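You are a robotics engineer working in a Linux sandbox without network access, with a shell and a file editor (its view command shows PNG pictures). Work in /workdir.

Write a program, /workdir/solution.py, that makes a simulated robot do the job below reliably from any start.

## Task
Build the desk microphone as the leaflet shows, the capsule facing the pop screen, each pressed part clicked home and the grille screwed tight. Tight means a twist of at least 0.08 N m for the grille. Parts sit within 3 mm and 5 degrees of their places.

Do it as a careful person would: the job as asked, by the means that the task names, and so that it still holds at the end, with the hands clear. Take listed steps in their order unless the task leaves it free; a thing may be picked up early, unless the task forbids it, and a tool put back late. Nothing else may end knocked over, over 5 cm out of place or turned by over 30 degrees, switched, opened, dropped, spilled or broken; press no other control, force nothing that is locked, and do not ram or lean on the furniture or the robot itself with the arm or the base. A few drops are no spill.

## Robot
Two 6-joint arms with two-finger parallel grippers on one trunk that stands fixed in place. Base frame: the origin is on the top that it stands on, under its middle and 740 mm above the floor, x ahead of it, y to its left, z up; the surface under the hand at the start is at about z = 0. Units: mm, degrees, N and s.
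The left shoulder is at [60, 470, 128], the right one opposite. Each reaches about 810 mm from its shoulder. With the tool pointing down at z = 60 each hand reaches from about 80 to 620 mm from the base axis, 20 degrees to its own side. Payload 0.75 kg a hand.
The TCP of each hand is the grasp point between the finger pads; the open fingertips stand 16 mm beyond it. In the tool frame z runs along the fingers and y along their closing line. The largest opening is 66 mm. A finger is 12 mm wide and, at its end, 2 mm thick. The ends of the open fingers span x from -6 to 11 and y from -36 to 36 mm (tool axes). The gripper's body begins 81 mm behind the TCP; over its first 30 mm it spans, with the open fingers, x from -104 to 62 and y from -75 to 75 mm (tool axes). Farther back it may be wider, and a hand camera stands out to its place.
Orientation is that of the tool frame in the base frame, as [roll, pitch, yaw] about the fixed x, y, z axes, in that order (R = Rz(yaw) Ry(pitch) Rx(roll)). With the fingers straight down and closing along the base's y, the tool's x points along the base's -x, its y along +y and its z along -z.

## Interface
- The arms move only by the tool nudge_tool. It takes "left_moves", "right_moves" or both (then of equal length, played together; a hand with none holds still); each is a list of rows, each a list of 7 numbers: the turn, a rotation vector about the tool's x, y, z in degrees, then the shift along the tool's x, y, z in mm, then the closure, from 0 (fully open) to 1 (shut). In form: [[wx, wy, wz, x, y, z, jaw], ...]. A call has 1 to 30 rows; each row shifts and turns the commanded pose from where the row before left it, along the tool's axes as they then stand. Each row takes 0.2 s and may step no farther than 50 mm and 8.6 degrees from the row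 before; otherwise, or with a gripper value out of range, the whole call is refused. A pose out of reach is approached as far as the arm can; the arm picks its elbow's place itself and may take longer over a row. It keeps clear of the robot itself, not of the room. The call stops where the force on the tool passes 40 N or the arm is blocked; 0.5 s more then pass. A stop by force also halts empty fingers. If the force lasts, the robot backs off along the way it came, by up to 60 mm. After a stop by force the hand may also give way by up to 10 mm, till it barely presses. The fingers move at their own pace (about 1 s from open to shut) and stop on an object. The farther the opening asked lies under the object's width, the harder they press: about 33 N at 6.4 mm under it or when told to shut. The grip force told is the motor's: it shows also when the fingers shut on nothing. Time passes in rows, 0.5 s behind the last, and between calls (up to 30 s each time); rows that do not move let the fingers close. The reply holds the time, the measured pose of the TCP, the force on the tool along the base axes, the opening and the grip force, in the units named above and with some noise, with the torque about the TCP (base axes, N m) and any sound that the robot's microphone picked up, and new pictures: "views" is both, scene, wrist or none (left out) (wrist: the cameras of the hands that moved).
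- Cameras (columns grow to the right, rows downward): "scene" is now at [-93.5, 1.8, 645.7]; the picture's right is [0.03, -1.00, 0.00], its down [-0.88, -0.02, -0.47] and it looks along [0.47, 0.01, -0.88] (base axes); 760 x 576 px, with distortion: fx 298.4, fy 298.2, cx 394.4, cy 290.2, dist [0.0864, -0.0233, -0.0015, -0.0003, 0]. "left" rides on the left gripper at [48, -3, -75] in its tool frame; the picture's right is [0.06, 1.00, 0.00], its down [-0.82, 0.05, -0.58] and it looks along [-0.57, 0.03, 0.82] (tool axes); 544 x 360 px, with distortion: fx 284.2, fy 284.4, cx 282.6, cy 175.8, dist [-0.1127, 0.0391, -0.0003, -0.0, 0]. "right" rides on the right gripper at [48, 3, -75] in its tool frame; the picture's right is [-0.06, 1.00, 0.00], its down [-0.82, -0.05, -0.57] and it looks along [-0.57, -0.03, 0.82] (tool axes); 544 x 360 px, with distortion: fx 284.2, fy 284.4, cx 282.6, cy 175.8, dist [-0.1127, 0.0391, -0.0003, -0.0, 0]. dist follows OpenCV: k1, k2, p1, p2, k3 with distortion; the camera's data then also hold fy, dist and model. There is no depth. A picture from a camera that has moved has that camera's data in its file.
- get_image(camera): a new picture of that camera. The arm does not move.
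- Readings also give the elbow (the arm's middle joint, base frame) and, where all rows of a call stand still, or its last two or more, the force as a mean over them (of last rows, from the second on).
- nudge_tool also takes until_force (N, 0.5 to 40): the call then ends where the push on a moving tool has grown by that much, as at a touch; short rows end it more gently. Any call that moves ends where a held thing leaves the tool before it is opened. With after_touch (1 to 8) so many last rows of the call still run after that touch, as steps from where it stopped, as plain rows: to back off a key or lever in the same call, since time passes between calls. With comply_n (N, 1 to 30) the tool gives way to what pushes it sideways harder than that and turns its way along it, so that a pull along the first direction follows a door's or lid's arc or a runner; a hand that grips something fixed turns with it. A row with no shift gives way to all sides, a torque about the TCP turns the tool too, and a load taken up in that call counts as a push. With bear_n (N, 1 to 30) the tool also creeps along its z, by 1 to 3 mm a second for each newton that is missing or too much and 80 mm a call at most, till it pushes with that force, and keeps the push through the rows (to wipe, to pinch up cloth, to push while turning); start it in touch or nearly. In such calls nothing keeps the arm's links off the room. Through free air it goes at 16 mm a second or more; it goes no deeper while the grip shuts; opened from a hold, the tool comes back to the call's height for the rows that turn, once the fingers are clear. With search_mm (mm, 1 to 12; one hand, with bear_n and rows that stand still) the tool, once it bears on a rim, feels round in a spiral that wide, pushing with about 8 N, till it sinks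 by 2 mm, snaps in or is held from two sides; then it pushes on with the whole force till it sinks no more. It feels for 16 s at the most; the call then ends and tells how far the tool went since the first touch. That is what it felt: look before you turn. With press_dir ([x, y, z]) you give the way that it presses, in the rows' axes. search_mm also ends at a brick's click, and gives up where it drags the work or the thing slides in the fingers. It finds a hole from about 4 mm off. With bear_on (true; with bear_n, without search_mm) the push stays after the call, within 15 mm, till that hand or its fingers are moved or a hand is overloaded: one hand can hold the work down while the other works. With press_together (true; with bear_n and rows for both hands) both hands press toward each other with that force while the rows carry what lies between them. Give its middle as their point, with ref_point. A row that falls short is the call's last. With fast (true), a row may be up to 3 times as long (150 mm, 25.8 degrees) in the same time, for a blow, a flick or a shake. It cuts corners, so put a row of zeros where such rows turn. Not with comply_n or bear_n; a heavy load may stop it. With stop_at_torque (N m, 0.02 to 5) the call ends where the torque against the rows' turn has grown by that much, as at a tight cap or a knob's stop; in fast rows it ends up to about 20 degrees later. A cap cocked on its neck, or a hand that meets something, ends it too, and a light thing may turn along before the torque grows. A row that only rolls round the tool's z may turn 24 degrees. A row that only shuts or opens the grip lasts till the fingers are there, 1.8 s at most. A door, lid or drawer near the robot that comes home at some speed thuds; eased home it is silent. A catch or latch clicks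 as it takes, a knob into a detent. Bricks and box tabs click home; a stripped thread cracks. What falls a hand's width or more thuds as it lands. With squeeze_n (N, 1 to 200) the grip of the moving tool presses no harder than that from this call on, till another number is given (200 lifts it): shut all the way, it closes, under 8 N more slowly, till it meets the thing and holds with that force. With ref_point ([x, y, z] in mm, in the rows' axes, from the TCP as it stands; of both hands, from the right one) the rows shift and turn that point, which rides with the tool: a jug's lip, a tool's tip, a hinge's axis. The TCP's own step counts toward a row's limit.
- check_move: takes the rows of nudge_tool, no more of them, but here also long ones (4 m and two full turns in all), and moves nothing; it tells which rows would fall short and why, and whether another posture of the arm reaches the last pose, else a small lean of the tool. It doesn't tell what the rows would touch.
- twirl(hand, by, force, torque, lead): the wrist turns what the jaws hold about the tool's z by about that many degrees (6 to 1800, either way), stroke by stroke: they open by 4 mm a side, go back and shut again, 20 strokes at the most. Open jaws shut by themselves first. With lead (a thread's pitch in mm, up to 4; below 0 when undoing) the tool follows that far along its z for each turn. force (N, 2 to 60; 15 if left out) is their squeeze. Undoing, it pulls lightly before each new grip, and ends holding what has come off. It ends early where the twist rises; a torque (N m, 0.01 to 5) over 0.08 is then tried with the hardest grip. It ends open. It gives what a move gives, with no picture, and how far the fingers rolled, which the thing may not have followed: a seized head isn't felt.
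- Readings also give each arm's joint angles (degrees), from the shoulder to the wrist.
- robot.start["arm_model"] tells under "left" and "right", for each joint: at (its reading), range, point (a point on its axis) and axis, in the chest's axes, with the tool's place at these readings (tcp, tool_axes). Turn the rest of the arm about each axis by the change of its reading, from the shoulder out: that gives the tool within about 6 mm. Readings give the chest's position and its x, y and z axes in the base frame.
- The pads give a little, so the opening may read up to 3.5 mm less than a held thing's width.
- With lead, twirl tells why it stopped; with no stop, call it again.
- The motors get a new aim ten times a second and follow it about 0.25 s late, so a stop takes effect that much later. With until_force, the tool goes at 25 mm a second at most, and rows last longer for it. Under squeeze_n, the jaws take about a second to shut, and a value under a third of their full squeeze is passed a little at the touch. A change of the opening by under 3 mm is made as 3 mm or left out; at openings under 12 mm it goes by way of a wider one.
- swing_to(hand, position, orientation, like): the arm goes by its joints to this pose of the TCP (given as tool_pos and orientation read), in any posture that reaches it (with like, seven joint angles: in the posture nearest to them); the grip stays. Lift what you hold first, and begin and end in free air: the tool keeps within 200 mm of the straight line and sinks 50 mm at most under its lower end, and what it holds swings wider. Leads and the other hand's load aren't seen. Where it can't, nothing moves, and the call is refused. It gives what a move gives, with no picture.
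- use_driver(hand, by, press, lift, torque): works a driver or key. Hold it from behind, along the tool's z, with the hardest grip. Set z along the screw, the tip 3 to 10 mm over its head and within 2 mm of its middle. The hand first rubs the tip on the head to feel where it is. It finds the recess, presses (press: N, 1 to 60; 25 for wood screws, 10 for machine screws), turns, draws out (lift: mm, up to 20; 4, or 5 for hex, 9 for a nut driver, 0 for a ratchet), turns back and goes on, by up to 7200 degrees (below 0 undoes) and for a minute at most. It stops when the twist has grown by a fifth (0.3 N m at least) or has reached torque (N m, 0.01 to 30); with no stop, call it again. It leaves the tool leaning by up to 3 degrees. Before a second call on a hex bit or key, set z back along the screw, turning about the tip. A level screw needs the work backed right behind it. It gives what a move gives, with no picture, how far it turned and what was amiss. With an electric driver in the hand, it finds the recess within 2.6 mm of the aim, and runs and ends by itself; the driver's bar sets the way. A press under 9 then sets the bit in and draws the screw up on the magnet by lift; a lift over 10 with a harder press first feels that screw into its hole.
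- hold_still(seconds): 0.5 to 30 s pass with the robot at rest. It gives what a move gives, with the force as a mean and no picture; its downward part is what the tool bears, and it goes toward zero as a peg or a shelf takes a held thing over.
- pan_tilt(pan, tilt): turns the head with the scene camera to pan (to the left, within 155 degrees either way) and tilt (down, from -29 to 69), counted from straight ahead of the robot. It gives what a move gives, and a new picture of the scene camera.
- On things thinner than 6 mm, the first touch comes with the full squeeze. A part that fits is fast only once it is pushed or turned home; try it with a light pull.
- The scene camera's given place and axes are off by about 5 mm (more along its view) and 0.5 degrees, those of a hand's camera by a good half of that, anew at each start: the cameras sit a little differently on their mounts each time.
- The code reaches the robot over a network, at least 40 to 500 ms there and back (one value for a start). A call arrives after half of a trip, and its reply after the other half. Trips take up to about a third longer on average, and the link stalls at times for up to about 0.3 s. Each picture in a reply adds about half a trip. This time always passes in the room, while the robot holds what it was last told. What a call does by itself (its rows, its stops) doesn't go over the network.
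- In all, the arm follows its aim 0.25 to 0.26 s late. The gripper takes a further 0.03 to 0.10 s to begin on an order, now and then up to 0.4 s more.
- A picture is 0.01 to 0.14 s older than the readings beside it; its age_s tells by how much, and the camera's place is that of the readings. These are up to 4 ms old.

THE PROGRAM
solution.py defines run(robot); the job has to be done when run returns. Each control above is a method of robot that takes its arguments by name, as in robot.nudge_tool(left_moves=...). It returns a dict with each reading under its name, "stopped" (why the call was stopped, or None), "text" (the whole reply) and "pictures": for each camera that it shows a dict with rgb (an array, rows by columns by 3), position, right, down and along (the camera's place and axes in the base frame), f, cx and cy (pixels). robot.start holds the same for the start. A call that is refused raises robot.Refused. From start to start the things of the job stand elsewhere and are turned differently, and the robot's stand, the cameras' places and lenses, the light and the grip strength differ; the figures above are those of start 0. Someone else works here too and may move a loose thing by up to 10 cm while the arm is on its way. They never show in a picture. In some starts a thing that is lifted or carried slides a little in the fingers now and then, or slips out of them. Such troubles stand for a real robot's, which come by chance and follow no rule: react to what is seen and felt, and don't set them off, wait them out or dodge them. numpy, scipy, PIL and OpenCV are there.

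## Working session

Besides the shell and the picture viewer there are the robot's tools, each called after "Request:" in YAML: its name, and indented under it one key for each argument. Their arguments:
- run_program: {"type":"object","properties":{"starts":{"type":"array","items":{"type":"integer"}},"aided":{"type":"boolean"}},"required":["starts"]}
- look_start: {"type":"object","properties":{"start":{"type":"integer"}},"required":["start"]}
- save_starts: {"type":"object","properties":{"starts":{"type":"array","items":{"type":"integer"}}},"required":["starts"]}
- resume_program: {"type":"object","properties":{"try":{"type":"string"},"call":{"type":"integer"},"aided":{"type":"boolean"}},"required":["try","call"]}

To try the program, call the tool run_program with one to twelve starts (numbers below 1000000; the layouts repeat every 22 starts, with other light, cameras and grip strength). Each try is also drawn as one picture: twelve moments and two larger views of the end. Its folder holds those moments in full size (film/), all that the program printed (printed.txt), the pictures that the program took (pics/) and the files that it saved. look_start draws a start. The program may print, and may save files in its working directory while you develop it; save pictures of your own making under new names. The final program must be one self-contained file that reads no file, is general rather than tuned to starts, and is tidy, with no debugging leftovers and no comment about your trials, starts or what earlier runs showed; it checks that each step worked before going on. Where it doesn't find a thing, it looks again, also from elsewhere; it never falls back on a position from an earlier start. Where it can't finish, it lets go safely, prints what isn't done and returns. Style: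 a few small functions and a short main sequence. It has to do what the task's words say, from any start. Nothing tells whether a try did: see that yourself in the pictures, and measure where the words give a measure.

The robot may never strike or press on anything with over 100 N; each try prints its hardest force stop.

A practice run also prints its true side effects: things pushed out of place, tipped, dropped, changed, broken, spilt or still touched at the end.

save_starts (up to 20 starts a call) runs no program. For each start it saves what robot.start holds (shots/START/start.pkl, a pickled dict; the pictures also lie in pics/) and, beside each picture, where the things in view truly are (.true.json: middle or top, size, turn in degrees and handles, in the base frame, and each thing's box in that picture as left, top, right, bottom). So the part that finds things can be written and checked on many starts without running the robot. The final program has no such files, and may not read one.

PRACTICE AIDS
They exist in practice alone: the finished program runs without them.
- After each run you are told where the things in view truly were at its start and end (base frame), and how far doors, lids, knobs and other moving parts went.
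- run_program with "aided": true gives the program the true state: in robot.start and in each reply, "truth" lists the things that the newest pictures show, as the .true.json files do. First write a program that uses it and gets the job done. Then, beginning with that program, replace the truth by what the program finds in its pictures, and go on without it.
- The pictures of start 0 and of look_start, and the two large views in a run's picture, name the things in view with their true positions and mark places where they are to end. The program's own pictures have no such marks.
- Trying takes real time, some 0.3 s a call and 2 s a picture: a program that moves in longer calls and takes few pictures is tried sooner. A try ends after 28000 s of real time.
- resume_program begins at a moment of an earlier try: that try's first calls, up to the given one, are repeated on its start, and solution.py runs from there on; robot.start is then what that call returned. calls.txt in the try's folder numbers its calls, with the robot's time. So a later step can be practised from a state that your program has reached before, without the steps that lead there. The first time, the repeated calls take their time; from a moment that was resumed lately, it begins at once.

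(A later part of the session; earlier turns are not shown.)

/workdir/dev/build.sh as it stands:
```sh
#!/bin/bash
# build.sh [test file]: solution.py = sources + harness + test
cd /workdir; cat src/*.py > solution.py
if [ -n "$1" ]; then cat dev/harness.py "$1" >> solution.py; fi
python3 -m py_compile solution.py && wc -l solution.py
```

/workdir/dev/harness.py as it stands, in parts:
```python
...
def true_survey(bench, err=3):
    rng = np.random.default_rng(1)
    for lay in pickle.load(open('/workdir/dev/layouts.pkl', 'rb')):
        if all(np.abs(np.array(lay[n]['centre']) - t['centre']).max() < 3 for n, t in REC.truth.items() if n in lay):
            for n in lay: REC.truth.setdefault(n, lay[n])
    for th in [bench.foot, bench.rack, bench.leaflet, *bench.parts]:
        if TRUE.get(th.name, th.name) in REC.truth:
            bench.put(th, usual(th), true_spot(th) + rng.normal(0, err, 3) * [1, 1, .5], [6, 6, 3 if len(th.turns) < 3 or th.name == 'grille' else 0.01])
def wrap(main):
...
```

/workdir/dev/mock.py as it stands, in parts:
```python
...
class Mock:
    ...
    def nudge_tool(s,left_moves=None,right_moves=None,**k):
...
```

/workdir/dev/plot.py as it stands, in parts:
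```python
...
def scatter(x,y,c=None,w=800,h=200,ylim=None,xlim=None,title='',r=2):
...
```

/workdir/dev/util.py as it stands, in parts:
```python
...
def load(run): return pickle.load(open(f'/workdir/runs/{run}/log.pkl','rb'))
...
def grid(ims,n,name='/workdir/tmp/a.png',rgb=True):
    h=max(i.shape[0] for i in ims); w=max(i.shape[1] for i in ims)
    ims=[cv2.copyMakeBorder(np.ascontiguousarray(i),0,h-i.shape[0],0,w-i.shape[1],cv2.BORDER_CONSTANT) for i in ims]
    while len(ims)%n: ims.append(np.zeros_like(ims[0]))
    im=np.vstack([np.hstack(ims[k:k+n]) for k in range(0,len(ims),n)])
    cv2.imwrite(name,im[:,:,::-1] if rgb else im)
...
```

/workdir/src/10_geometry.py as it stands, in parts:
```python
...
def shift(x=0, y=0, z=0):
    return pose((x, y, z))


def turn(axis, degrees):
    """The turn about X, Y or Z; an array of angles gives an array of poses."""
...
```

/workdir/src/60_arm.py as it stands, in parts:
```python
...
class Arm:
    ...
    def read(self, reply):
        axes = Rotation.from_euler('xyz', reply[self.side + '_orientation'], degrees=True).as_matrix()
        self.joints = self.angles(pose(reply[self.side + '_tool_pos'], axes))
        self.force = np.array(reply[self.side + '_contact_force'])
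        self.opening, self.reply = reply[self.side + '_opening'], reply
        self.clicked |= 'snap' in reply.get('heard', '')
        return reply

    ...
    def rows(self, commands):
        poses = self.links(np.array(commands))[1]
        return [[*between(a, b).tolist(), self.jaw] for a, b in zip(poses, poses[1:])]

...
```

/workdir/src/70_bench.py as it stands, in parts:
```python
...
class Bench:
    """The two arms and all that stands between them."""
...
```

View /workdir/tmp/a.png

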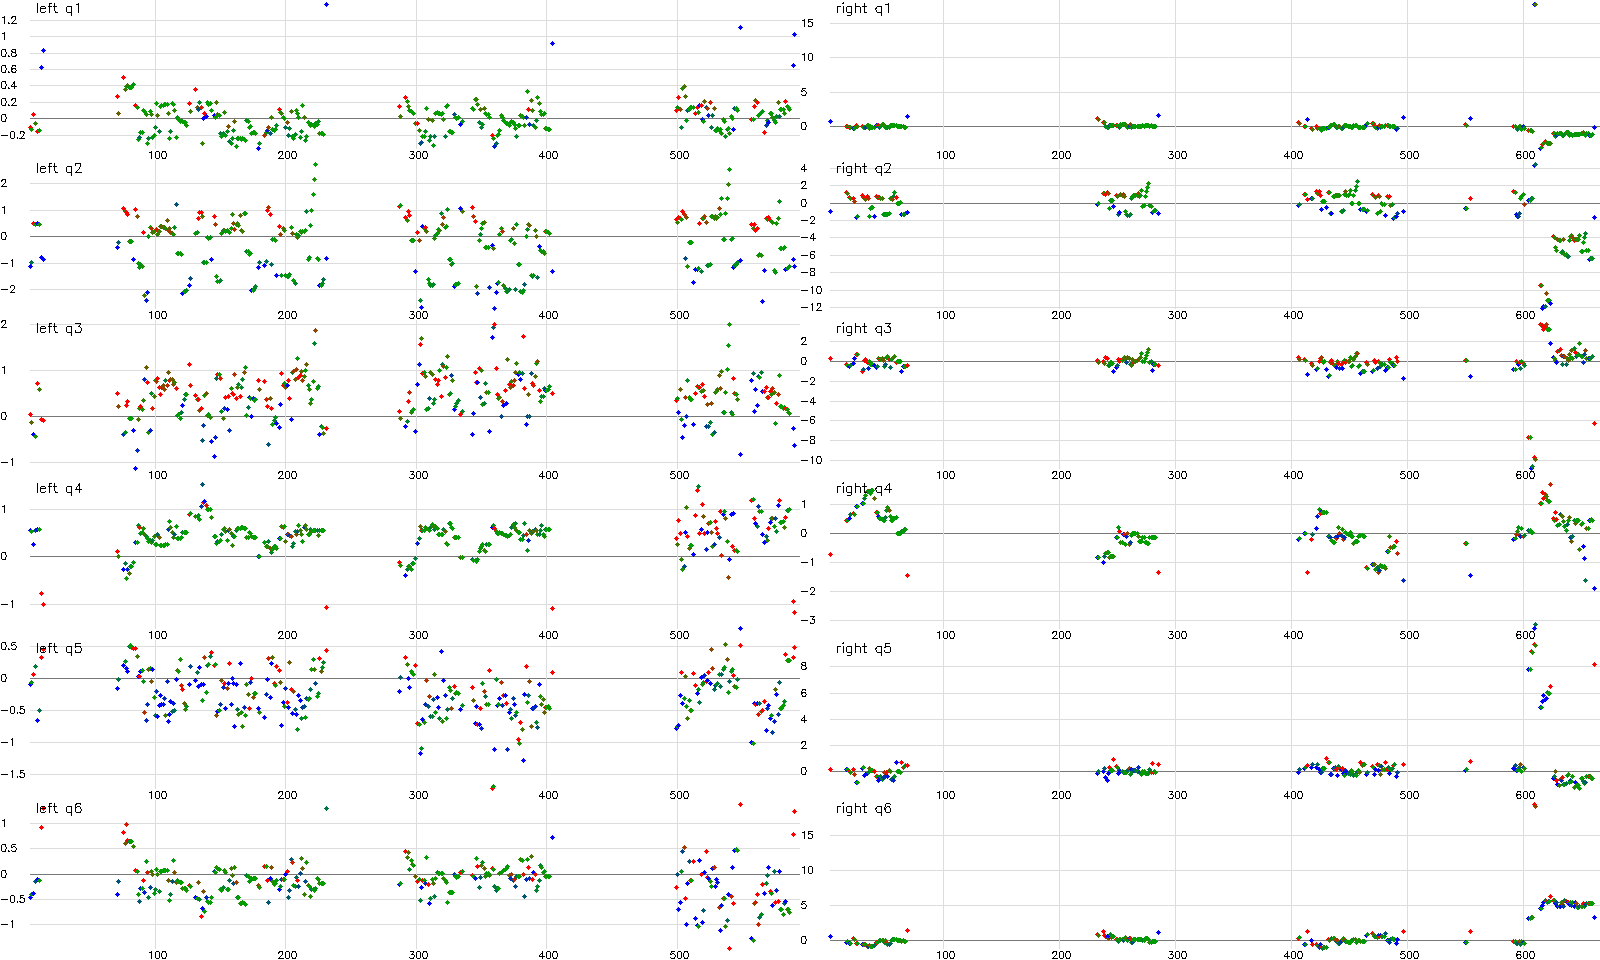

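```bash
cd /workdir; cat > dev/t4.py <<'E'
def main(robot):
    b = Bench(robot); true_survey(b); rng = np.random.default_rng(0); out = []
    arm = b.arms[0]
    for place in ([200, 20, 260], [130, 250, 110]):
        b.go(arm, shift(*place) @ turn(Z, 100) @ turn(Y, 180))
        home = arm.joints.copy(); c = arm.joints + arm.slack
        def go(c0, c1, n=1, still=0):
            cs = [*np.linspace(c0, c1, n + 1)] + [c1] * still
            arm.read(robot.nudge_tool(left_moves=arm.rows(cs))); out.append((place, c1.copy(), arm.joints.copy(), n, still, arm.reply['time'], arm.force))
        for k in range(40):
            amp = rng.choice([0.2, 0.5, 1.2]) * np.array([.5, 1.5, 1, 1, 1, 1])
            step = rng.normal(0, 1, 6) * amp * (rng.random(6) < 0.7) - 0.15 * (c - home)
            go(c, c + step); c = c + step
            for _ in range(2): go(c, c)
            if k % 8 == 0: go(c, c, 1, 10)
        arm.slack = c - arm.joints
    pickle.dump(out, open('id.pkl', 'wb'))
run = wrap(main)
E
dev/build.sh dev/t4.py
```

```text
1250 solution.py
```

Request:
run_program:
  starts: [0]
  aided: true

```text
start 0: the program ran to its end; ended at 252 s after 254 calls; force stops 0; side effects: none; picture: runs/017_start0/film.png
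truly, at the start (base frame, mm): microphone foot middle [213.0, 25.0, 37.0], turned 124.0 degrees; stem tube middle [50.0, 201.0, 15.0], turned 50.0 degrees; rubber damper middle [171.0, 181.0, 6.0], turned -154.0 degrees; brass band middle [111.0, 306.0, 5.0], turned 46.0 degrees; body sleeve middle [353.0, 255.0, 32.0], turned 2.0 degrees; gain knob middle [26.0, -187.0, 9.0], turned 173.0 degrees; bottom cup middle [251.0, 260.0, 13.0], turned 110.0 degrees; circuit board middle [310.0, -151.0, 37.0], turned -97.0 degrees; capsule deck middle [174.0, -265.0, 12.0], turned 108.0 degrees; capsule middle [77.0, -132.0, 6.0], turned -169.0 degrees; grille middle [380.0, -359.0, 25.0], turned 118.0 degrees; pop screen middle [297.0, -255.0, 109.0], turned -97.0 degrees; parts rack middle [304.0, -206.0, 10.0], turned -97.0 degrees; microphone leaflet middle [483.0, -55.0, 133.0], turned -83.0 degrees
truly, at the end (base frame, mm): microphone foot middle [213.0, 25.0, 37.0], turned 124.0 degrees; stem tube middle [50.0, 201.0, 15.0], turned 50.0 degrees; rubber damper middle [171.0, 181.0, 6.0], turned -154.0 degrees; brass band middle [111.0, 306.0, 5.0], turned 46.0 degrees; body sleeve middle [353.0, 255.0, 32.0], turned 2.0 degrees; gain knob middle [26.0, -187.0, 9.0], turned 173.0 degrees; bottom cup middle [251.0, 260.0, 13.0], turned 110.0 degrees; circuit board middle [310.0, -151.0, 37.0], turned -97.0 degrees; capsule deck middle [174.0, -265.0, 12.0], turned 108.0 degrees; capsule middle [77.0, -132.0, 6.0], turned -169.0 degrees; grille middle [380.0, -359.0, 25.0], turned 118.0 degrees; pop screen middle [297.0, -255.0, 109.0], turned -97.0 degrees; parts rack middle [304.0, -206.0, 10.0], turned -97.0 degrees; microphone leaflet middle [483.0, -55.0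, 133.0], turned -83.0 degrees
calls 254 time 251.7 cpu 1
```

```bash
cd /workdir; cat > tmp/j5.py <<'E'
import pickle,numpy as np
np.set_printoptions(formatter={'float':lambda x:f'{x:5.2f}'},linewidth=200)
D=pickle.load(open('/workdir/runs/017_start0/id.pkl','rb'))
for a,b in list(zip(D,D[1:]))[:50]: print(b[4],f'{b[5]-a[5]:.1f}','dc',b[1]-a[1],'dq',b[2]-a[2],'sl',b[1]-b[2])
E
python3 tmp/j5.py
```

```text
0 0.9 dc [ 0.00  0.00  0.00  0.00  0.00  0.00] dq [ 0.00  0.00  0.00  0.00  0.00  0.00] sl [ 0.00  0.90 -0.21  0.09  0.48 -0.06]
0 0.9 dc [ 0.00  0.00  0.00  0.00  0.00  0.00] dq [ 0.00  0.04 -0.08 -0.00  0.05  0.00] sl [-0.00  0.86 -0.13  0.09  0.43 -0.06]
10 2.9 dc [ 0.00  0.00  0.00  0.00  0.00  0.00] dq [ 0.02  0.06 -0.12  0.00  0.06  0.02] sl [-0.02  0.80 -0.01  0.09  0.37 -0.08]
0 0.9 dc [-0.08 -1.22 -0.32 -0.28 -0.26  0.18] dq [-0.01  0.12 -0.24 -0.19  0.00  0.13] sl [-0.08 -0.54 -0.09 -0.00  0.11 -0.03]
0 0.9 dc [ 0.00  0.00  0.00  0.00  0.00  0.00] dq [-0.01 -0.02 -0.01  0.01 -0.07 -0.00] sl [-0.07 -0.52 -0.09 -0.02  0.19 -0.03]
0 0.9 dc [ 0.00  0.00  0.00  0.00  0.00  0.00] dq [-0.00 -0.09  0.11  0.01 -0.12  0.00] sl [-0.07 -0.43 -0.20 -0.03  0.30 -0.03]
0 0.8 dc [-0.46 -0.10 -0.46  0.30 -1.27 -0.05] dq [-0.32 -0.01 -0.10  0.04 -1.10  0.01] sl [-0.21 -0.53 -0.56  0.23  0.13 -0.08]
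0 1.0 dc [ 0.00  0.00  0.00  0.00  0.00  0.00] dq [ 0.03 -0.07 -0.02 -0.08 -0.12  0.01] sl [-0.24 -0.46 -0.53  0.30  0.25 -0.09]
0 0.8 dc [ 0.00  0.00  0.00  0.00  0.00  0.00] dq [-0.01  0.03 -0.12 -0.00  0.08 -0.01] sl [-0.22 -0.49 -0.41  0.30  0.17 -0.08]
0 1.0 dc [ 0.26 -0.09 -0.47  0.74  0.80 -0.04] dq [-0.06  0.02 -0.35  0.63  0.30 -0.09] sl [ 0.09 -0.60 -0.53  0.42  0.67 -0.04]
0 0.9 dc [ 0.00  0.00  0.00  0.00  0.00  0.00] dq [ 0.01  0.02 -0.09  0.00  0.07  0.01] sl [ 0.08 -0.62 -0.44  0.42  0.60 -0.05]
0 0.9 dc [ 0.00  0.00  0.00  0.00  0.00  0.00] dq [ 0.01 -0.10  0.13  0.01 -0.13 -0.09] sl [ 0.07 -0.51 -0.57  0.41  0.73  0.04]
0 0.9 dc [ 0.02 -0.08  0.56 -0.77  0.21  0.18] dq [ 0.06  0.09 -0.21 -0.37  0.59  0.04] sl [ 0.04 -0.68  0.20  0.01  0.34  0.17]
0 0.9 dc [ 0.00  0.00  0.00  0.00  0.00  0.00] dq [ 0.05 -0.05  0.09 -0.10 -0.05  0.02] sl [-0.01 -0.63  0.12  0.12  0.39  0.15]
0 0.9 dc [ 0.00  0.00  0.00  0.00  0.00  0.00] dq [-0.00 -0.03  0.05  0.00 -0.02 -0.00] sl [-0.01 -0.60  0.06  0.12  0.41  0.16]
0 0.9 dc [-0.28  0.53  0.15  1.89 -0.02  0.70] dq [-0.12 -0.17  0.38  1.68 -0.13  0.67] sl [-0.17  0.10 -0.17  0.33  0.52  0.18]
0 0.9 dc [ 0.00  0.00  0.00  0.00  0.00  0.00] dq [-0.00  0.09 -0.18  0.08  0.30  0.13] sl [-0.17  0.02  0.01  0.24  0.22  0.05]
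0 0.9 dc [ 0.00  0.00  0.00  0.00  0.00  0.00] dq [-0.01  0.02 -0.05  0.00  0.03  0.09] sl [-0.15 -0.00  0.05  0.24  0.19 -0.04]
0 0.9 dc [ 0.24 -0.14 -0.01 -0.29 -0.02 -0.17] dq [ 0.02 -0.00 -0.09  0.00  0.10  0.02] sl [ 0.07 -0.14  0.14 -0.05  0.08 -0.23]
0 0.8 dc [ 0.00  0.00  0.00  0.00  0.00  0.00] dq [ 0.00  0.02 -0.07  0.00  0.05  0.00] sl [ 0.07 -0.16  0.21 -0.05  0.03 -0.23]
0 0.9 dc [ 0.00  0.00  0.00  0.00  0.00  0.00] dq [-0.00 -0.05  0.02  0.01 -0.07  0.00] sl [ 0.07 -0.11  0.18 -0.06  0.10 -0.23]
0 0.9 dc [ 0.02 -0.12 -0.25 -0.25 -0.01 -0.14] dq [-0.01 -0.02 -0.06 -0.29 -0.25 -0.40] sl [ 0.11 -0.21 -0.01 -0.03  0.34  0.03]
0 0.9 dc [ 0.00  0.00  0.00  0.00  0.00  0.00] dq [ 0.00  0.00  0.00  0.00  0.00  0.00] sl [ 0.11 -0.21 -0.01 -0.03  0.34  0.03]
0 0.9 dc [ 0.00  0.00  0.00  0.00  0.00  0.00] dq [ 0.01 -0.01  0.02  0.00 -0.01  0.01] sl [ 0.10 -0.20 -0.03 -0.03  0.34  0.02]
0 0.9 dc [ 0.02  0.05  0.16 -0.24 -0.23 -0.12] dq [ 0.01  0.13 -0.17  0.01 -0.05 -0.18] sl [ 0.10 -0.28  0.31 -0.28  0.17  0.08]
0 0.9 dc [ 0.00  0.00  0.00  0.00  0.00  0.00] dq [-0.00 -0.03  0.05 -0.00 -0.02 -0.00] sl [ 0.11 -0.25  0.26 -0.28  0.19  0.08]
0 0.9 dc [ 0.00  0.00  0.00  0.00  0.00  0.00] dq [ 0.00 -0.01  0.03 -0.00 -0.03 -0.00] sl [ 0.11 -0.24  0.23 -0.28  0.21  0.08]
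10 2.9 dc [ 0.00  0.00  0.00  0.00  0.00  0.00] dq [-0.01 -0.07  0.14 -0.00 -0.07 -0.01] sl [ 0.11 -0.17  0.09 -0.28  0.28  0.09]
0 0.9 dc [ 0.04 -0.17  0.24 -0.17 -0.36  0.61] dq [ 0.08 -0.03 -0.07 -0.40  0.05  0.46] sl [ 0.07 -0.30  0.40 -0.05 -0.13  0.23]
0 0.9 dc [ 0.00  0.00  0.00  0.00  0.00  0.00] dq [ 0.01  0.06 -0.18  0.00  0.12  0.02] sl [ 0.06 -0.36  0.57 -0.05 -0.25  0.22]
0 0.9 dc [ 0.00  0.00  0.00  0.00  0.00  0.00] dq [ 0.06  0.02 -0.05 -0.10  0.02  0.03] sl [ 0.00 -0.38  0.62  0.05 -0.27  0.19]
0 0.9 dc [-0.00 -0.32 -0.18 -0.15 -0.04 -0.19] dq [-0.03 -0.09  0.13 -0.29 -0.27 -0.02] sl [ 0.03 -0.60  0.31  0.19 -0.04  0.01]
0 0.8 dc [ 0.00  0.00  0.00  0.00  0.00  0.00] dq [ 0.02  0.04 -0.11 -0.00  0.07 -0.09] sl [ 0.01 -0.64  0.41  0.20 -0.10  0.10]
0 0.9 dc [ 0.00  0.00  0.00  0.00  0.00  0.00] dq [-0.00 -0.09  0.11  0.01 -0.12 -0.00] sl [ 0.02 -0.55  0.30  0.18  0.02  0.10]
0 1.0 dc [ 0.01  0.31  0.13  0.12  0.08 -0.08] dq [ 0.07  0.04  0.47 -0.01 -0.41  0.07] sl [-0.04 -0.28 -0.04  0.31  0.51 -0.05]
0 0.9 dc [ 0.00  0.00  0.00  0.00  0.00  0.00] dq [ 0.03 -0.05  0.06  0.00 -0.01  0.03] sl [-0.07 -0.23 -0.10  0.31  0.52 -0.08]
0 0.9 dc [ 0.00  0.00  0.00  0.00  0.00  0.00] dq [ 0.00  0.02 -0.07 -0.00  0.05 -0.00] sl [-0.07 -0.25 -0.03  0.31  0.47 -0.08]
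0 0.9 dc [ 0.01 -0.17  0.13 -0.31 -0.03 -0.15] dq [ 0.01  0.02 -0.05 -0.01  0.13  0.00] sl [-0.07 -0.44  0.15  0.01  0.31 -0.24]
0 0.9 dc [ 0.00  0.00  0.00  0.00  0.00  0.00] dq [-0.00 -0.10  0.15  0.01 -0.15 -0.00] sl [-0.07 -0.34  0.00 -0.00  0.45 -0.24]
0 0.9 dc [ 0.00  0.00  0.00  0.00  0.00  0.00] dq [ 0.01  0.02 -0.09  0.00  0.07  0.01] sl [-0.08 -0.36  0.09 -0.00  0.38 -0.25]
0 0.9 dc [-0.07 -0.06 -0.03  0.81  0.07 -0.13] dq [-0.02  0.04  0.01  0.40  0.09 -0.30] sl [-0.13 -0.46  0.05  0.41  0.37 -0.08]
0 1.0 dc [ 0.00  0.00  0.00  0.00  0.00  0.00] dq [ 0.01 -0.04  0.07  0.00 -0.03  0.01] sl [-0.13 -0.42 -0.01  0.41  0.39 -0.08]
0 0.9 dc [ 0.00  0.00  0.00  0.00  0.00  0.00] dq [-0.00 -0.02  0.02 -0.00  0.01 -0.00] sl [-0.13 -0.40 -0.03  0.41  0.39 -0.08]
0 0.8 dc [ 0.08 -0.05 -0.20 -0.01  0.06 -0.16] dq [-0.00 -0.02  0.02 -0.00  0.01 -0.00] sl [-0.05 -0.43 -0.24  0.40  0.44 -0.24]
0 0.9 dc [ 0.00  0.00  0.00  0.00  0.00  0.00] dq [ 0.01  0.01 -0.05  0.00  0.05  0.01] sl [-0.06 -0.43 -0.19  0.40  0.40 -0.25]
0 0.9 dc [ 0.00  0.00  0.00  0.00  0.00  0.00] dq [ 0.01 -0.09  0.14  0.01 -0.16  0.01] sl [-0.07 -0.35 -0.33  0.39  0.55 -0.26]
0 0.9 dc [-0.28  2.46  0.13 -0.22 -2.28 -1.66] dq [-0.18  0.69 -0.02 -0.00 -2.27 -1.69] sl [-0.17  1.42 -0.18  0.17  0.54 -0.22]
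0 1.0 dc [ 0.00  0.00  0.00  0.00  0.00  0.00] dq [-0.01  0.21 -0.02 -0.01 -0.09 -0.02] sl [-0.15  1.21 -0.16  0.19  0.64 -0.20]
0 0.9 dc [ 0.00  0.00  0.00  0.00  0.00  0.00] dq [-0.04 -0.04  0.13  0.10 -0.07 -0.02] sl [-0.11  1.25 -0.29  0.08  0.71 -0.18]
0 1.0 dc [ 0.40 -0.41 -0.63 -2.11  1.27  0.16] dq [ 0.19  0.27 -0.52 -1.96  1.50 -0.13] sl [ 0.10  0.57 -0.40 -0.07  0.48  0.11]
```

```bash
cd /workdir; cat > tmp/j6.py <<'E'
import pickle,numpy as np
np.set_printoptions(formatter={'float':lambda x:f'{x:5.2f}'},linewidth=220)
D=pickle.load(open('/workdir/runs/017_start0/id.pkl','rb'))
L={r['time']:r for n,k,r in pickle.load(open('/workdir/runs/017_start0/calls.pkl','rb')) if n=='nudge_tool'}
for a,b in list(zip(D,D[1:]))[:50]:
    r=L[b[5]]; q=np.delete(r['left_joint angles'],2)
    print('dc',b[1]-a[1],'q',q,'ik-q',b[2]-q,r['left_tool_pos'],r['left_orientation'],r['left_elbow'])
E
python3 tmp/j6.py
```

```text
dc [ 0.00  0.00  0.00  0.00  0.00  0.00] q [73.20 28.30 46.90 -0.80 107.60 173.00] ik-q [-0.02 -0.09  0.09  0.04 -0.06  0.06] [199.8, 16.2, 241.3] [-179.6, 2.8, -79.9] [115.9, 283.9, 363.9]
dc [ 0.00  0.00  0.00  0.00  0.00  0.00] q [73.20 28.30 46.80 -0.80 107.60 173.00] ik-q [-0.01 -0.05  0.10  0.04 -0.02  0.06] [199.8, 16.1, 241.4] [-179.6, 2.8, -79.9] [115.9, 283.9, 363.9]
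dc [ 0.00  0.00  0.00  0.00  0.00  0.00] q [73.20 28.30 46.70 -0.80 107.60 173.00] ik-q [ 0.00  0.01  0.08  0.04  0.04  0.08] [199.7, 15.9, 241.5] [-179.6, 2.8, -79.9] [116.0, 282.9, 363.9]
dc [-0.08 -1.22 -0.32 -0.28 -0.26  0.18] q [73.20 28.40 46.70 -0.90 107.50 173.20] ik-q [-0.01  0.02 -0.16 -0.05  0.14  0.01] [200.6, 15.4, 241.7] [-179.4, 2.7, -79.7] [116.0, 282.9, 363.9]
dc [ 0.00  0.00  0.00  0.00  0.00  0.00] q [73.20 28.30 46.60 -0.90 107.40 173.20] ik-q [-0.02  0.10 -0.06 -0.03  0.17  0.01] [200.7, 15.2, 241.9] [-179.4, 2.6, -79.7] [116.1, 284.0, 363.9]
dc [ 0.00  0.00  0.00  0.00  0.00  0.00] q [73.20 28.30 46.60 -0.90 107.40 173.20] ik-q [-0.02  0.01  0.05 -0.02  0.06  0.01] [200.7, 15.2, 242.1] [-179.4, 2.5, -79.7] [116.1, 284.0, 363.9]
dc [-0.46 -0.10 -0.46  0.30 -1.27 -0.05] q [72.90 28.30 46.60 -0.90 106.20 173.20] ik-q [-0.04  0.01 -0.05  0.02  0.15  0.01] [204.3, 12.1, 242.5] [-179.3, 1.3, -79.4] [116.9, 284.0, 364.0]
dc [ 0.00  0.00  0.00  0.00  0.00  0.00] q [72.90 28.30 46.50 -0.90 106.20 173.20] ik-q [-0.01 -0.06  0.03 -0.06  0.04  0.02] [204.4, 11.8, 243.2] [-179.2, 1.1, -79.4] [116.9, 284.0, 364.0]
dc [ 0.00  0.00  0.00  0.00  0.00  0.00] q [72.90 28.30 46.40 -0.90 106.20 173.20] ik-q [-0.02 -0.03  0.01 -0.06  0.12  0.01] [204.5, 11.8, 243.5] [-179.2, 1.1, -79.4] [116.9, 284.0, 364.0]
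dc [ 0.26 -0.09 -0.47  0.74  0.80 -0.04] q [72.80 28.20 46.20 -0.30 106.50 173.10] ik-q [ 0.02  0.09 -0.14 -0.03  0.12  0.02] [202.9, 11.6, 245.1] [-179.8, 1.0, -79.6] [116.9, 284.0, 364.0]
dc [ 0.00  0.00  0.00  0.00  0.00  0.00] q [72.80 28.20 46.20 -0.30 106.50 173.10] ik-q [ 0.03  0.11 -0.23 -0.03  0.19  0.03] [202.8, 11.6, 245.4] [-179.8, 1.0, -79.6] [116.9, 284.0, 364.0]
dc [ 0.00  0.00  0.00  0.00  0.00  0.00] q [72.90 28.20 46.10 -0.30 106.50 173.10] ik-q [-0.06  0.01 -0.00 -0.02  0.07 -0.05] [202.7, 11.6, 245.6] [-179.8, 0.9, -79.7] [116.9, 284.0, 364.0]
dc [ 0.02 -0.08  0.56 -0.77  0.21  0.18] q [72.90 28.20 46.10 -0.70 107.00 173.10] ik-q [-0.01  0.09 -0.22  0.01  0.16 -0.01] [203.0, 13.2, 246.0] [-179.5, 1.4, -79.6] [116.9, 284.0, 364.0]
dc [ 0.00  0.00  0.00  0.00  0.00  0.00] q [72.90 28.20 46.10 -0.70 106.90 173.10] ik-q [ 0.04  0.04 -0.13 -0.09  0.21  0.01] [202.9, 13.3, 246.0] [-179.4, 1.4, -79.6] [116.9, 284.0, 364.0]
dc [ 0.00  0.00  0.00  0.00  0.00  0.00] q [72.90 28.20 46.20 -0.80 106.90 173.10] ik-q [ 0.04  0.01 -0.18  0.01  0.19  0.01] [202.9, 13.4, 246.0] [-179.4, 1.4, -79.6] [116.9, 284.0, 364.0]
dc [-0.28  0.53  0.15  1.89 -0.02  0.70] q [72.80 28.10 46.30  0.90 107.00 173.80] ik-q [ 0.02 -0.06  0.10 -0.01 -0.04 -0.02] [198.3, 12.7, 245.5] [179.0, 1.3, -79.3] [117.0, 285.2, 365.0]
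dc [ 0.00  0.00  0.00  0.00  0.00  0.00] q [72.80 28.10 46.30  1.00 107.20 173.90] ik-q [ 0.02  0.03 -0.07 -0.03  0.06  0.01] [197.9, 13.1, 245.7] [178.9, 1.5, -79.2] [117.0, 285.2, 365.0]
dc [ 0.00  0.00  0.00  0.00  0.00  0.00] q [72.80 28.10 46.20  1.00 107.20 173.90] ik-q [ 0.00  0.04 -0.02 -0.03  0.09  0.10] [198.0, 13.1, 245.8] [178.9, 1.5, -79.1] [117.0, 285.2, 365.0]
dc [ 0.24 -0.14 -0.01 -0.29 -0.02 -0.17] q [72.80 28.10 46.10  1.00 107.30 173.90] ik-q [ 0.02  0.04 -0.01 -0.03  0.08  0.12] [197.8, 13.2, 246.3] [178.9, 1.5, -79.1] [117.0, 285.2, 365.0]
dc [ 0.00  0.00  0.00  0.00  0.00  0.00] q [72.80 28.10 46.10  1.00 107.30 173.90] ik-q [ 0.02  0.06 -0.08 -0.03  0.14  0.12] [197.8, 13.2, 246.5] [178.9, 1.5, -79.1] [117.0, 285.2, 365.0]
dc [ 0.00  0.00  0.00  0.00  0.00  0.00] q [72.80 28.10 46.10  1.00 107.30 173.90] ik-q [ 0.02  0.00 -0.06 -0.01  0.06  0.12] [197.8, 13.1, 246.8] [178.9, 1.4, -79.1] [117.0, 285.2, 365.0]
dc [ 0.02 -0.12 -0.25 -0.25 -0.01 -0.14] q [72.80 28.10 46.00  0.70 107.10 173.60] ik-q [ 0.01 -0.01 -0.01 -0.00  0.01  0.02] [199.1, 12.5, 247.2] [179.2, 1.1, -79.4] [117.0, 285.2, 365.0]
dc [ 0.00  0.00  0.00  0.00  0.00  0.00] q [72.80 28.10 46.00  0.70 107.10 173.50] ik-q [ 0.01 -0.01 -0.01 -0.00  0.01  0.12] [199.1, 12.5, 247.2] [179.2, 1.1, -79.4] [117.0, 285.2, 365.0]
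dc [ 0.00  0.00  0.00  0.00  0.00  0.00] q [72.80 28.10 46.00  0.70 107.10 173.50] ik-q [ 0.02 -0.02  0.00 -0.00  0.01  0.13] [199.0, 12.5, 247.2] [179.2, 1.1, -79.4] [117.0, 285.2, 365.0]
dc [ 0.02  0.05  0.16 -0.24 -0.23 -0.12] q [72.80 28.10 46.00  0.70 106.90 173.40] ik-q [ 0.03  0.10 -0.17  0.01  0.16  0.04] [199.1, 11.7, 247.0] [179.2, 1.0, -79.6] [117.0, 285.2, 365.0]
dc [ 0.00  0.00  0.00  0.00  0.00  0.00] q [72.80 28.10 46.10  0.70 106.90 173.40] ik-q [ 0.03  0.07 -0.22  0.01  0.13  0.04] [199.1, 11.8, 247.0] [179.2, 1.0, -79.6] [117.0, 285.2, 365.0]
dc [ 0.00  0.00  0.00  0.00  0.00  0.00] q [72.80 28.10 46.10  0.70 106.90 173.40] ik-q [ 0.03  0.06 -0.19  0.01  0.11  0.04] [199.1, 11.8, 246.9] [179.2, 1.0, -79.6] [117.0, 285.2, 365.0]
dc [ 0.00  0.00  0.00  0.00  0.00  0.00] q [72.80 28.00 46.20  0.70 106.80 173.40] ik-q [ 0.02  0.10 -0.15  0.01  0.14  0.03] [199.1, 12.0, 246.8] [179.2, 1.0, -79.6] [117.0, 285.2, 365.0]
dc [ 0.04 -0.17  0.24 -0.17 -0.36  0.61] q [72.90 28.00 46.10  0.30 106.90 173.80] ik-q [ 0.01  0.06 -0.12  0.00  0.09  0.10] [199.7, 12.3, 247.4] [179.6, 1.0, -79.1] [117.0, 285.2, 365.0]
dc [ 0.00  0.00  0.00  0.00  0.00  0.00] q [72.90 28.00 46.00  0.30 106.90 173.80] ik-q [ 0.02  0.12 -0.19  0.00  0.21  0.11] [199.6, 12.2, 247.8] [179.6, 1.0, -79.1] [117.0, 285.2, 365.0]
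dc [ 0.00  0.00  0.00  0.00  0.00  0.00] q [72.90 28.00 46.00  0.30 106.90 173.80] ik-q [ 0.08  0.14 -0.24 -0.10  0.23  0.14] [199.5, 12.1, 247.9] [179.7, 1.0, -79.1] [117.0, 285.2, 365.0]
dc [-0.00 -0.32 -0.18 -0.15 -0.04 -0.19] q [72.90 28.00 46.00 -0.10 106.80 173.90] ik-q [ 0.05  0.04 -0.11  0.01  0.06  0.02] [200.8, 12.0, 248.0] [-180.0, 0.8, -79.0] [117.0, 285.2, 365.0]
dc [ 0.00  0.00  0.00  0.00  0.00  0.00] q [73.00 28.00 45.90 -0.10 106.80 173.90] ik-q [-0.04  0.08 -0.11  0.01  0.13 -0.06] [200.7, 11.9, 248.2] [-180.0, 0.8, -79.1] [117.0, 285.2, 365.0]
dc [ 0.00  0.00  0.00  0.00  0.00  0.00] q [73.00 28.00 45.90 -0.10 106.80 173.80] ik-q [-0.04 -0.01 -0.00  0.02  0.01  0.04] [200.7, 11.9, 248.4] [-180.0, 0.7, -79.1] [117.0, 285.2, 365.0]
dc [ 0.01  0.31  0.13  0.12  0.08 -0.08] q [73.00 28.00 46.40 -0.10 106.30 173.90] ik-q [ 0.03  0.03 -0.04  0.01  0.10  0.01] [200.3, 11.2, 245.7] [-180.0, 0.8, -79.1] [116.0, 284.9, 364.9]
dc [ 0.00  0.00  0.00  0.00  0.00  0.00] q [73.10 28.00 46.40 -0.10 106.30 173.90] ik-q [-0.04 -0.02  0.03  0.01  0.09  0.04] [200.0, 11.3, 245.8] [-180.0, 0.8, -79.1] [116.0, 284.9, 364.9]
dc [ 0.00  0.00  0.00  0.00  0.00  0.00] q [73.10 28.00 46.40 -0.10 106.40 173.90] ik-q [-0.04  0.00 -0.04  0.01  0.04  0.04] [200.0, 11.3, 246.0] [-180.0, 0.8, -79.1] [116.0, 284.9, 364.9]
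dc [ 0.01 -0.17  0.13 -0.31 -0.03 -0.15] q [73.10 28.00 46.40 -0.10 106.40 173.90] ik-q [-0.03  0.02 -0.09  0.00  0.17  0.04] [199.9, 11.6, 246.1] [-180.0, 0.9, -79.1] [116.0, 284.9, 364.9]
dc [ 0.00  0.00  0.00  0.00  0.00  0.00] q [73.10 28.00 46.40 -0.10 106.50 173.90] ik-q [-0.04 -0.08  0.05  0.01 -0.08  0.04] [199.9, 11.6, 246.2] [-180.0, 0.8, -79.1] [116.0, 284.9, 364.9]
dc [ 0.00  0.00  0.00  0.00  0.00  0.00] q [73.10 27.90 46.40 -0.10 106.50 173.90] ik-q [-0.03  0.04 -0.03  0.01 -0.01  0.05] [199.8, 11.6, 246.5] [-180.0, 0.8, -79.1] [116.0, 284.9, 364.9]
dc [-0.07 -0.06 -0.03  0.81  0.07 -0.13] q [73.10 27.90 46.50  0.30 106.50 173.60] ik-q [-0.04  0.08 -0.12  0.01  0.08  0.05] [198.6, 11.5, 246.1] [179.6, 0.9, -79.5] [116.0, 284.9, 364.9]
dc [ 0.00  0.00  0.00  0.00  0.00  0.00] q [73.10 27.90 46.50  0.30 106.40 173.60] ik-q [-0.04  0.04 -0.06  0.01  0.16  0.05] [198.5, 11.6, 246.1] [179.6, 0.9, -79.5] [116.0, 284.9, 364.9]
dc [ 0.00  0.00  0.00  0.00  0.00  0.00] q [73.00 27.90 46.50  0.40 106.40 173.60] ik-q [ 0.06  0.02 -0.04 -0.09  0.16  0.05] [198.5, 11.7, 246.2] [179.6, 0.9, -79.5] [116.0, 284.9, 364.9]
dc [ 0.08 -0.05 -0.20 -0.01  0.06 -0.16] q [73.00 27.90 46.50  0.40 106.50 173.60] ik-q [ 0.06 -0.00 -0.03 -0.09  0.07  0.05] [198.5, 11.8, 246.3] [179.6, 0.9, -79.5] [116.0, 284.9, 364.9]
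dc [ 0.00  0.00  0.00  0.00  0.00  0.00] q [73.00 27.90 46.50  0.40 106.50 173.60] ik-q [ 0.07  0.01 -0.08 -0.09  0.11  0.06] [198.4, 11.8, 246.5] [179.6, 0.9, -79.5] [116.0, 284.9, 364.9]
dc [ 0.00  0.00  0.00  0.00  0.00  0.00] q [73.00 27.90 46.50  0.40 106.50 173.60] ik-q [ 0.08 -0.08  0.06 -0.08 -0.04  0.07] [198.3, 11.7, 246.5] [179.6, 0.8, -79.5] [115.9, 286.1, 365.0]
dc [-0.28  2.46  0.13 -0.22 -2.28 -1.66] q [72.90 28.50 46.60  0.40 104.10 172.00] ik-q [-0.00  0.01 -0.06 -0.08  0.09 -0.02] [202.5, 3.2, 240.8] [179.8, -0.8, -81.0] [118.1, 283.1, 363.0]
dc [ 0.00  0.00  0.00  0.00  0.00  0.00] q [72.90 28.60 46.70  0.40 103.90 171.90] ik-q [-0.02  0.12 -0.18 -0.09  0.20  0.06] [202.9, 2.5, 239.1] [179.8, -0.7, -81.0] [118.1, 283.1, 363.0]
dc [ 0.00  0.00  0.00  0.00  0.00  0.00] q [72.90 28.60 46.70  0.40 103.90 171.90] ik-q [-0.06  0.08 -0.06  0.01  0.12  0.04] [202.9, 2.6, 238.8] [179.7, -0.7, -81.0] [118.1, 283.1, 363.0]
dc [ 0.40 -0.41 -0.63 -2.11  1.27  0.16] q [73.00 28.90 46.30 -1.50 105.30 171.80] ik-q [ 0.03  0.05 -0.18 -0.05  0.22  0.01] [206.6, 7.5, 239.2] [-178.6, 0.8, -80.8] [117.9, 281.2, 362.0]
```

```bash
cd /workdir; cat > dev/t4.py <<'E'
def main(robot):
    b = Bench(robot); true_survey(b); rng = np.random.default_rng(0); out = []
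    arm = b.arms[0]
    b.go(arm, shift(200, 20, 260) @ turn(Z, 100) @ turn(Y, 180))
    c = arm.joints + arm.slack
    def go(c0, c1, tag):
        arm.read(robot.nudge_tool(left_moves=arm.rows([c0, c1]))); out.append((tag, c1.copy(), arm.joints.copy(), np.delete(arm.reply['left_joint angles'], 2), arm.reply['left_tool_pos']))
    for j, d in ((5, -.06), (3, .06), (4, -.06), (2, .07), (0, .04), (1, .12)):
        for k in range(44):
            s = d * np.eye(6)[j] * (1 if k < 28 else -1)
            go(c, c + s, j); c = c + s
    pickle.dump(out, open('id.pkl', 'wb'))
run = wrap(main)
E
dev/build.sh dev/t4.py
```

```text
1245 solution.py
```

Request:
run_program:
  starts: [0]
  aided: true

```text
start 0: the program ran to its end; ended at 241 s after 266 calls; force stops 0; side effects: none; picture: runs/018_start0/film.png
truly, at the start (base frame, mm): microphone foot middle [213.0, 25.0, 37.0], turned 124.0 degrees; stem tube middle [50.0, 201.0, 15.0], turned 50.0 degrees; rubber damper middle [171.0, 181.0, 6.0], turned -154.0 degrees; brass band middle [111.0, 306.0, 5.0], turned 46.0 degrees; body sleeve middle [353.0, 255.0, 32.0], turned 2.0 degrees; gain knob middle [26.0, -187.0, 9.0], turned 173.0 degrees; bottom cup middle [251.0, 260.0, 13.0], turned 110.0 degrees; circuit board middle [310.0, -151.0, 37.0], turned -97.0 degrees; capsule deck middle [174.0, -265.0, 12.0], turned 108.0 degrees; capsule middle [77.0, -132.0, 6.0], turned -169.0 degrees; grille middle [380.0, -359.0, 25.0], turned 118.0 degrees; pop screen middle [297.0, -255.0, 109.0], turned -97.0 degrees; parts rack middle [304.0, -206.0, 10.0], turned -97.0 degrees; microphone leaflet middle [483.0, -55.0, 133.0], turned -83.0 degrees
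truly, at the end (base frame, mm): microphone foot middle [213.0, 25.0, 37.0], turned 124.0 degrees; stem tube middle [50.0, 201.0, 15.0], turned 50.0 degrees; rubber damper middle [171.0, 181.0, 6.0], turned -154.0 degrees; brass band middle [111.0, 306.0, 5.0], turned 46.0 degrees; body sleeve middle [353.0, 255.0, 32.0], turned 2.0 degrees; gain knob middle [26.0, -187.0, 9.0], turned 173.0 degrees; bottom cup middle [251.0, 260.0, 13.0], turned 110.0 degrees; circuit board middle [310.0, -151.0, 37.0], turned -97.0 degrees; capsule deck middle [174.0, -265.0, 12.0], turned 108.0 degrees; capsule middle [77.0, -132.0, 6.0], turned -169.0 degrees; grille middle [380.0, -359.0, 25.0], turned 118.0 degrees; pop screen middle [297.0, -255.0, 109.0], turned -97.0 degrees; microphone leaflet middle [483.0, -55.0, 133.0], turned -83.0 degrees; parts rack middle [304.0, -206.0, 10.0], turned -97.0 degrees
calls 266 time 240.6 cpu 1
```

```bash
cd /workdir; cat > tmp/j7.py <<'E'
import pickle,numpy as np,sys
sys.path.insert(0,'dev'); from plot import scatter; from util import grid
D=pickle.load(open('/workdir/runs/018_start0/id.pkl','rb'))
C=np.array([d[1] for d in D]); Q=np.array([d[3] for d in D]); n=np.arange(len(D))
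grid([scatter(np.r_[n,n],np.r_[C[:,j],Q[:,j]]-Q[0,j],np.r_[n*0+1,n*0-1],w=1500,h=170,title=f'q{j+1}') for j in range(6)],1)
E
python3 tmp/j7.py
```

```text
(no output)
```

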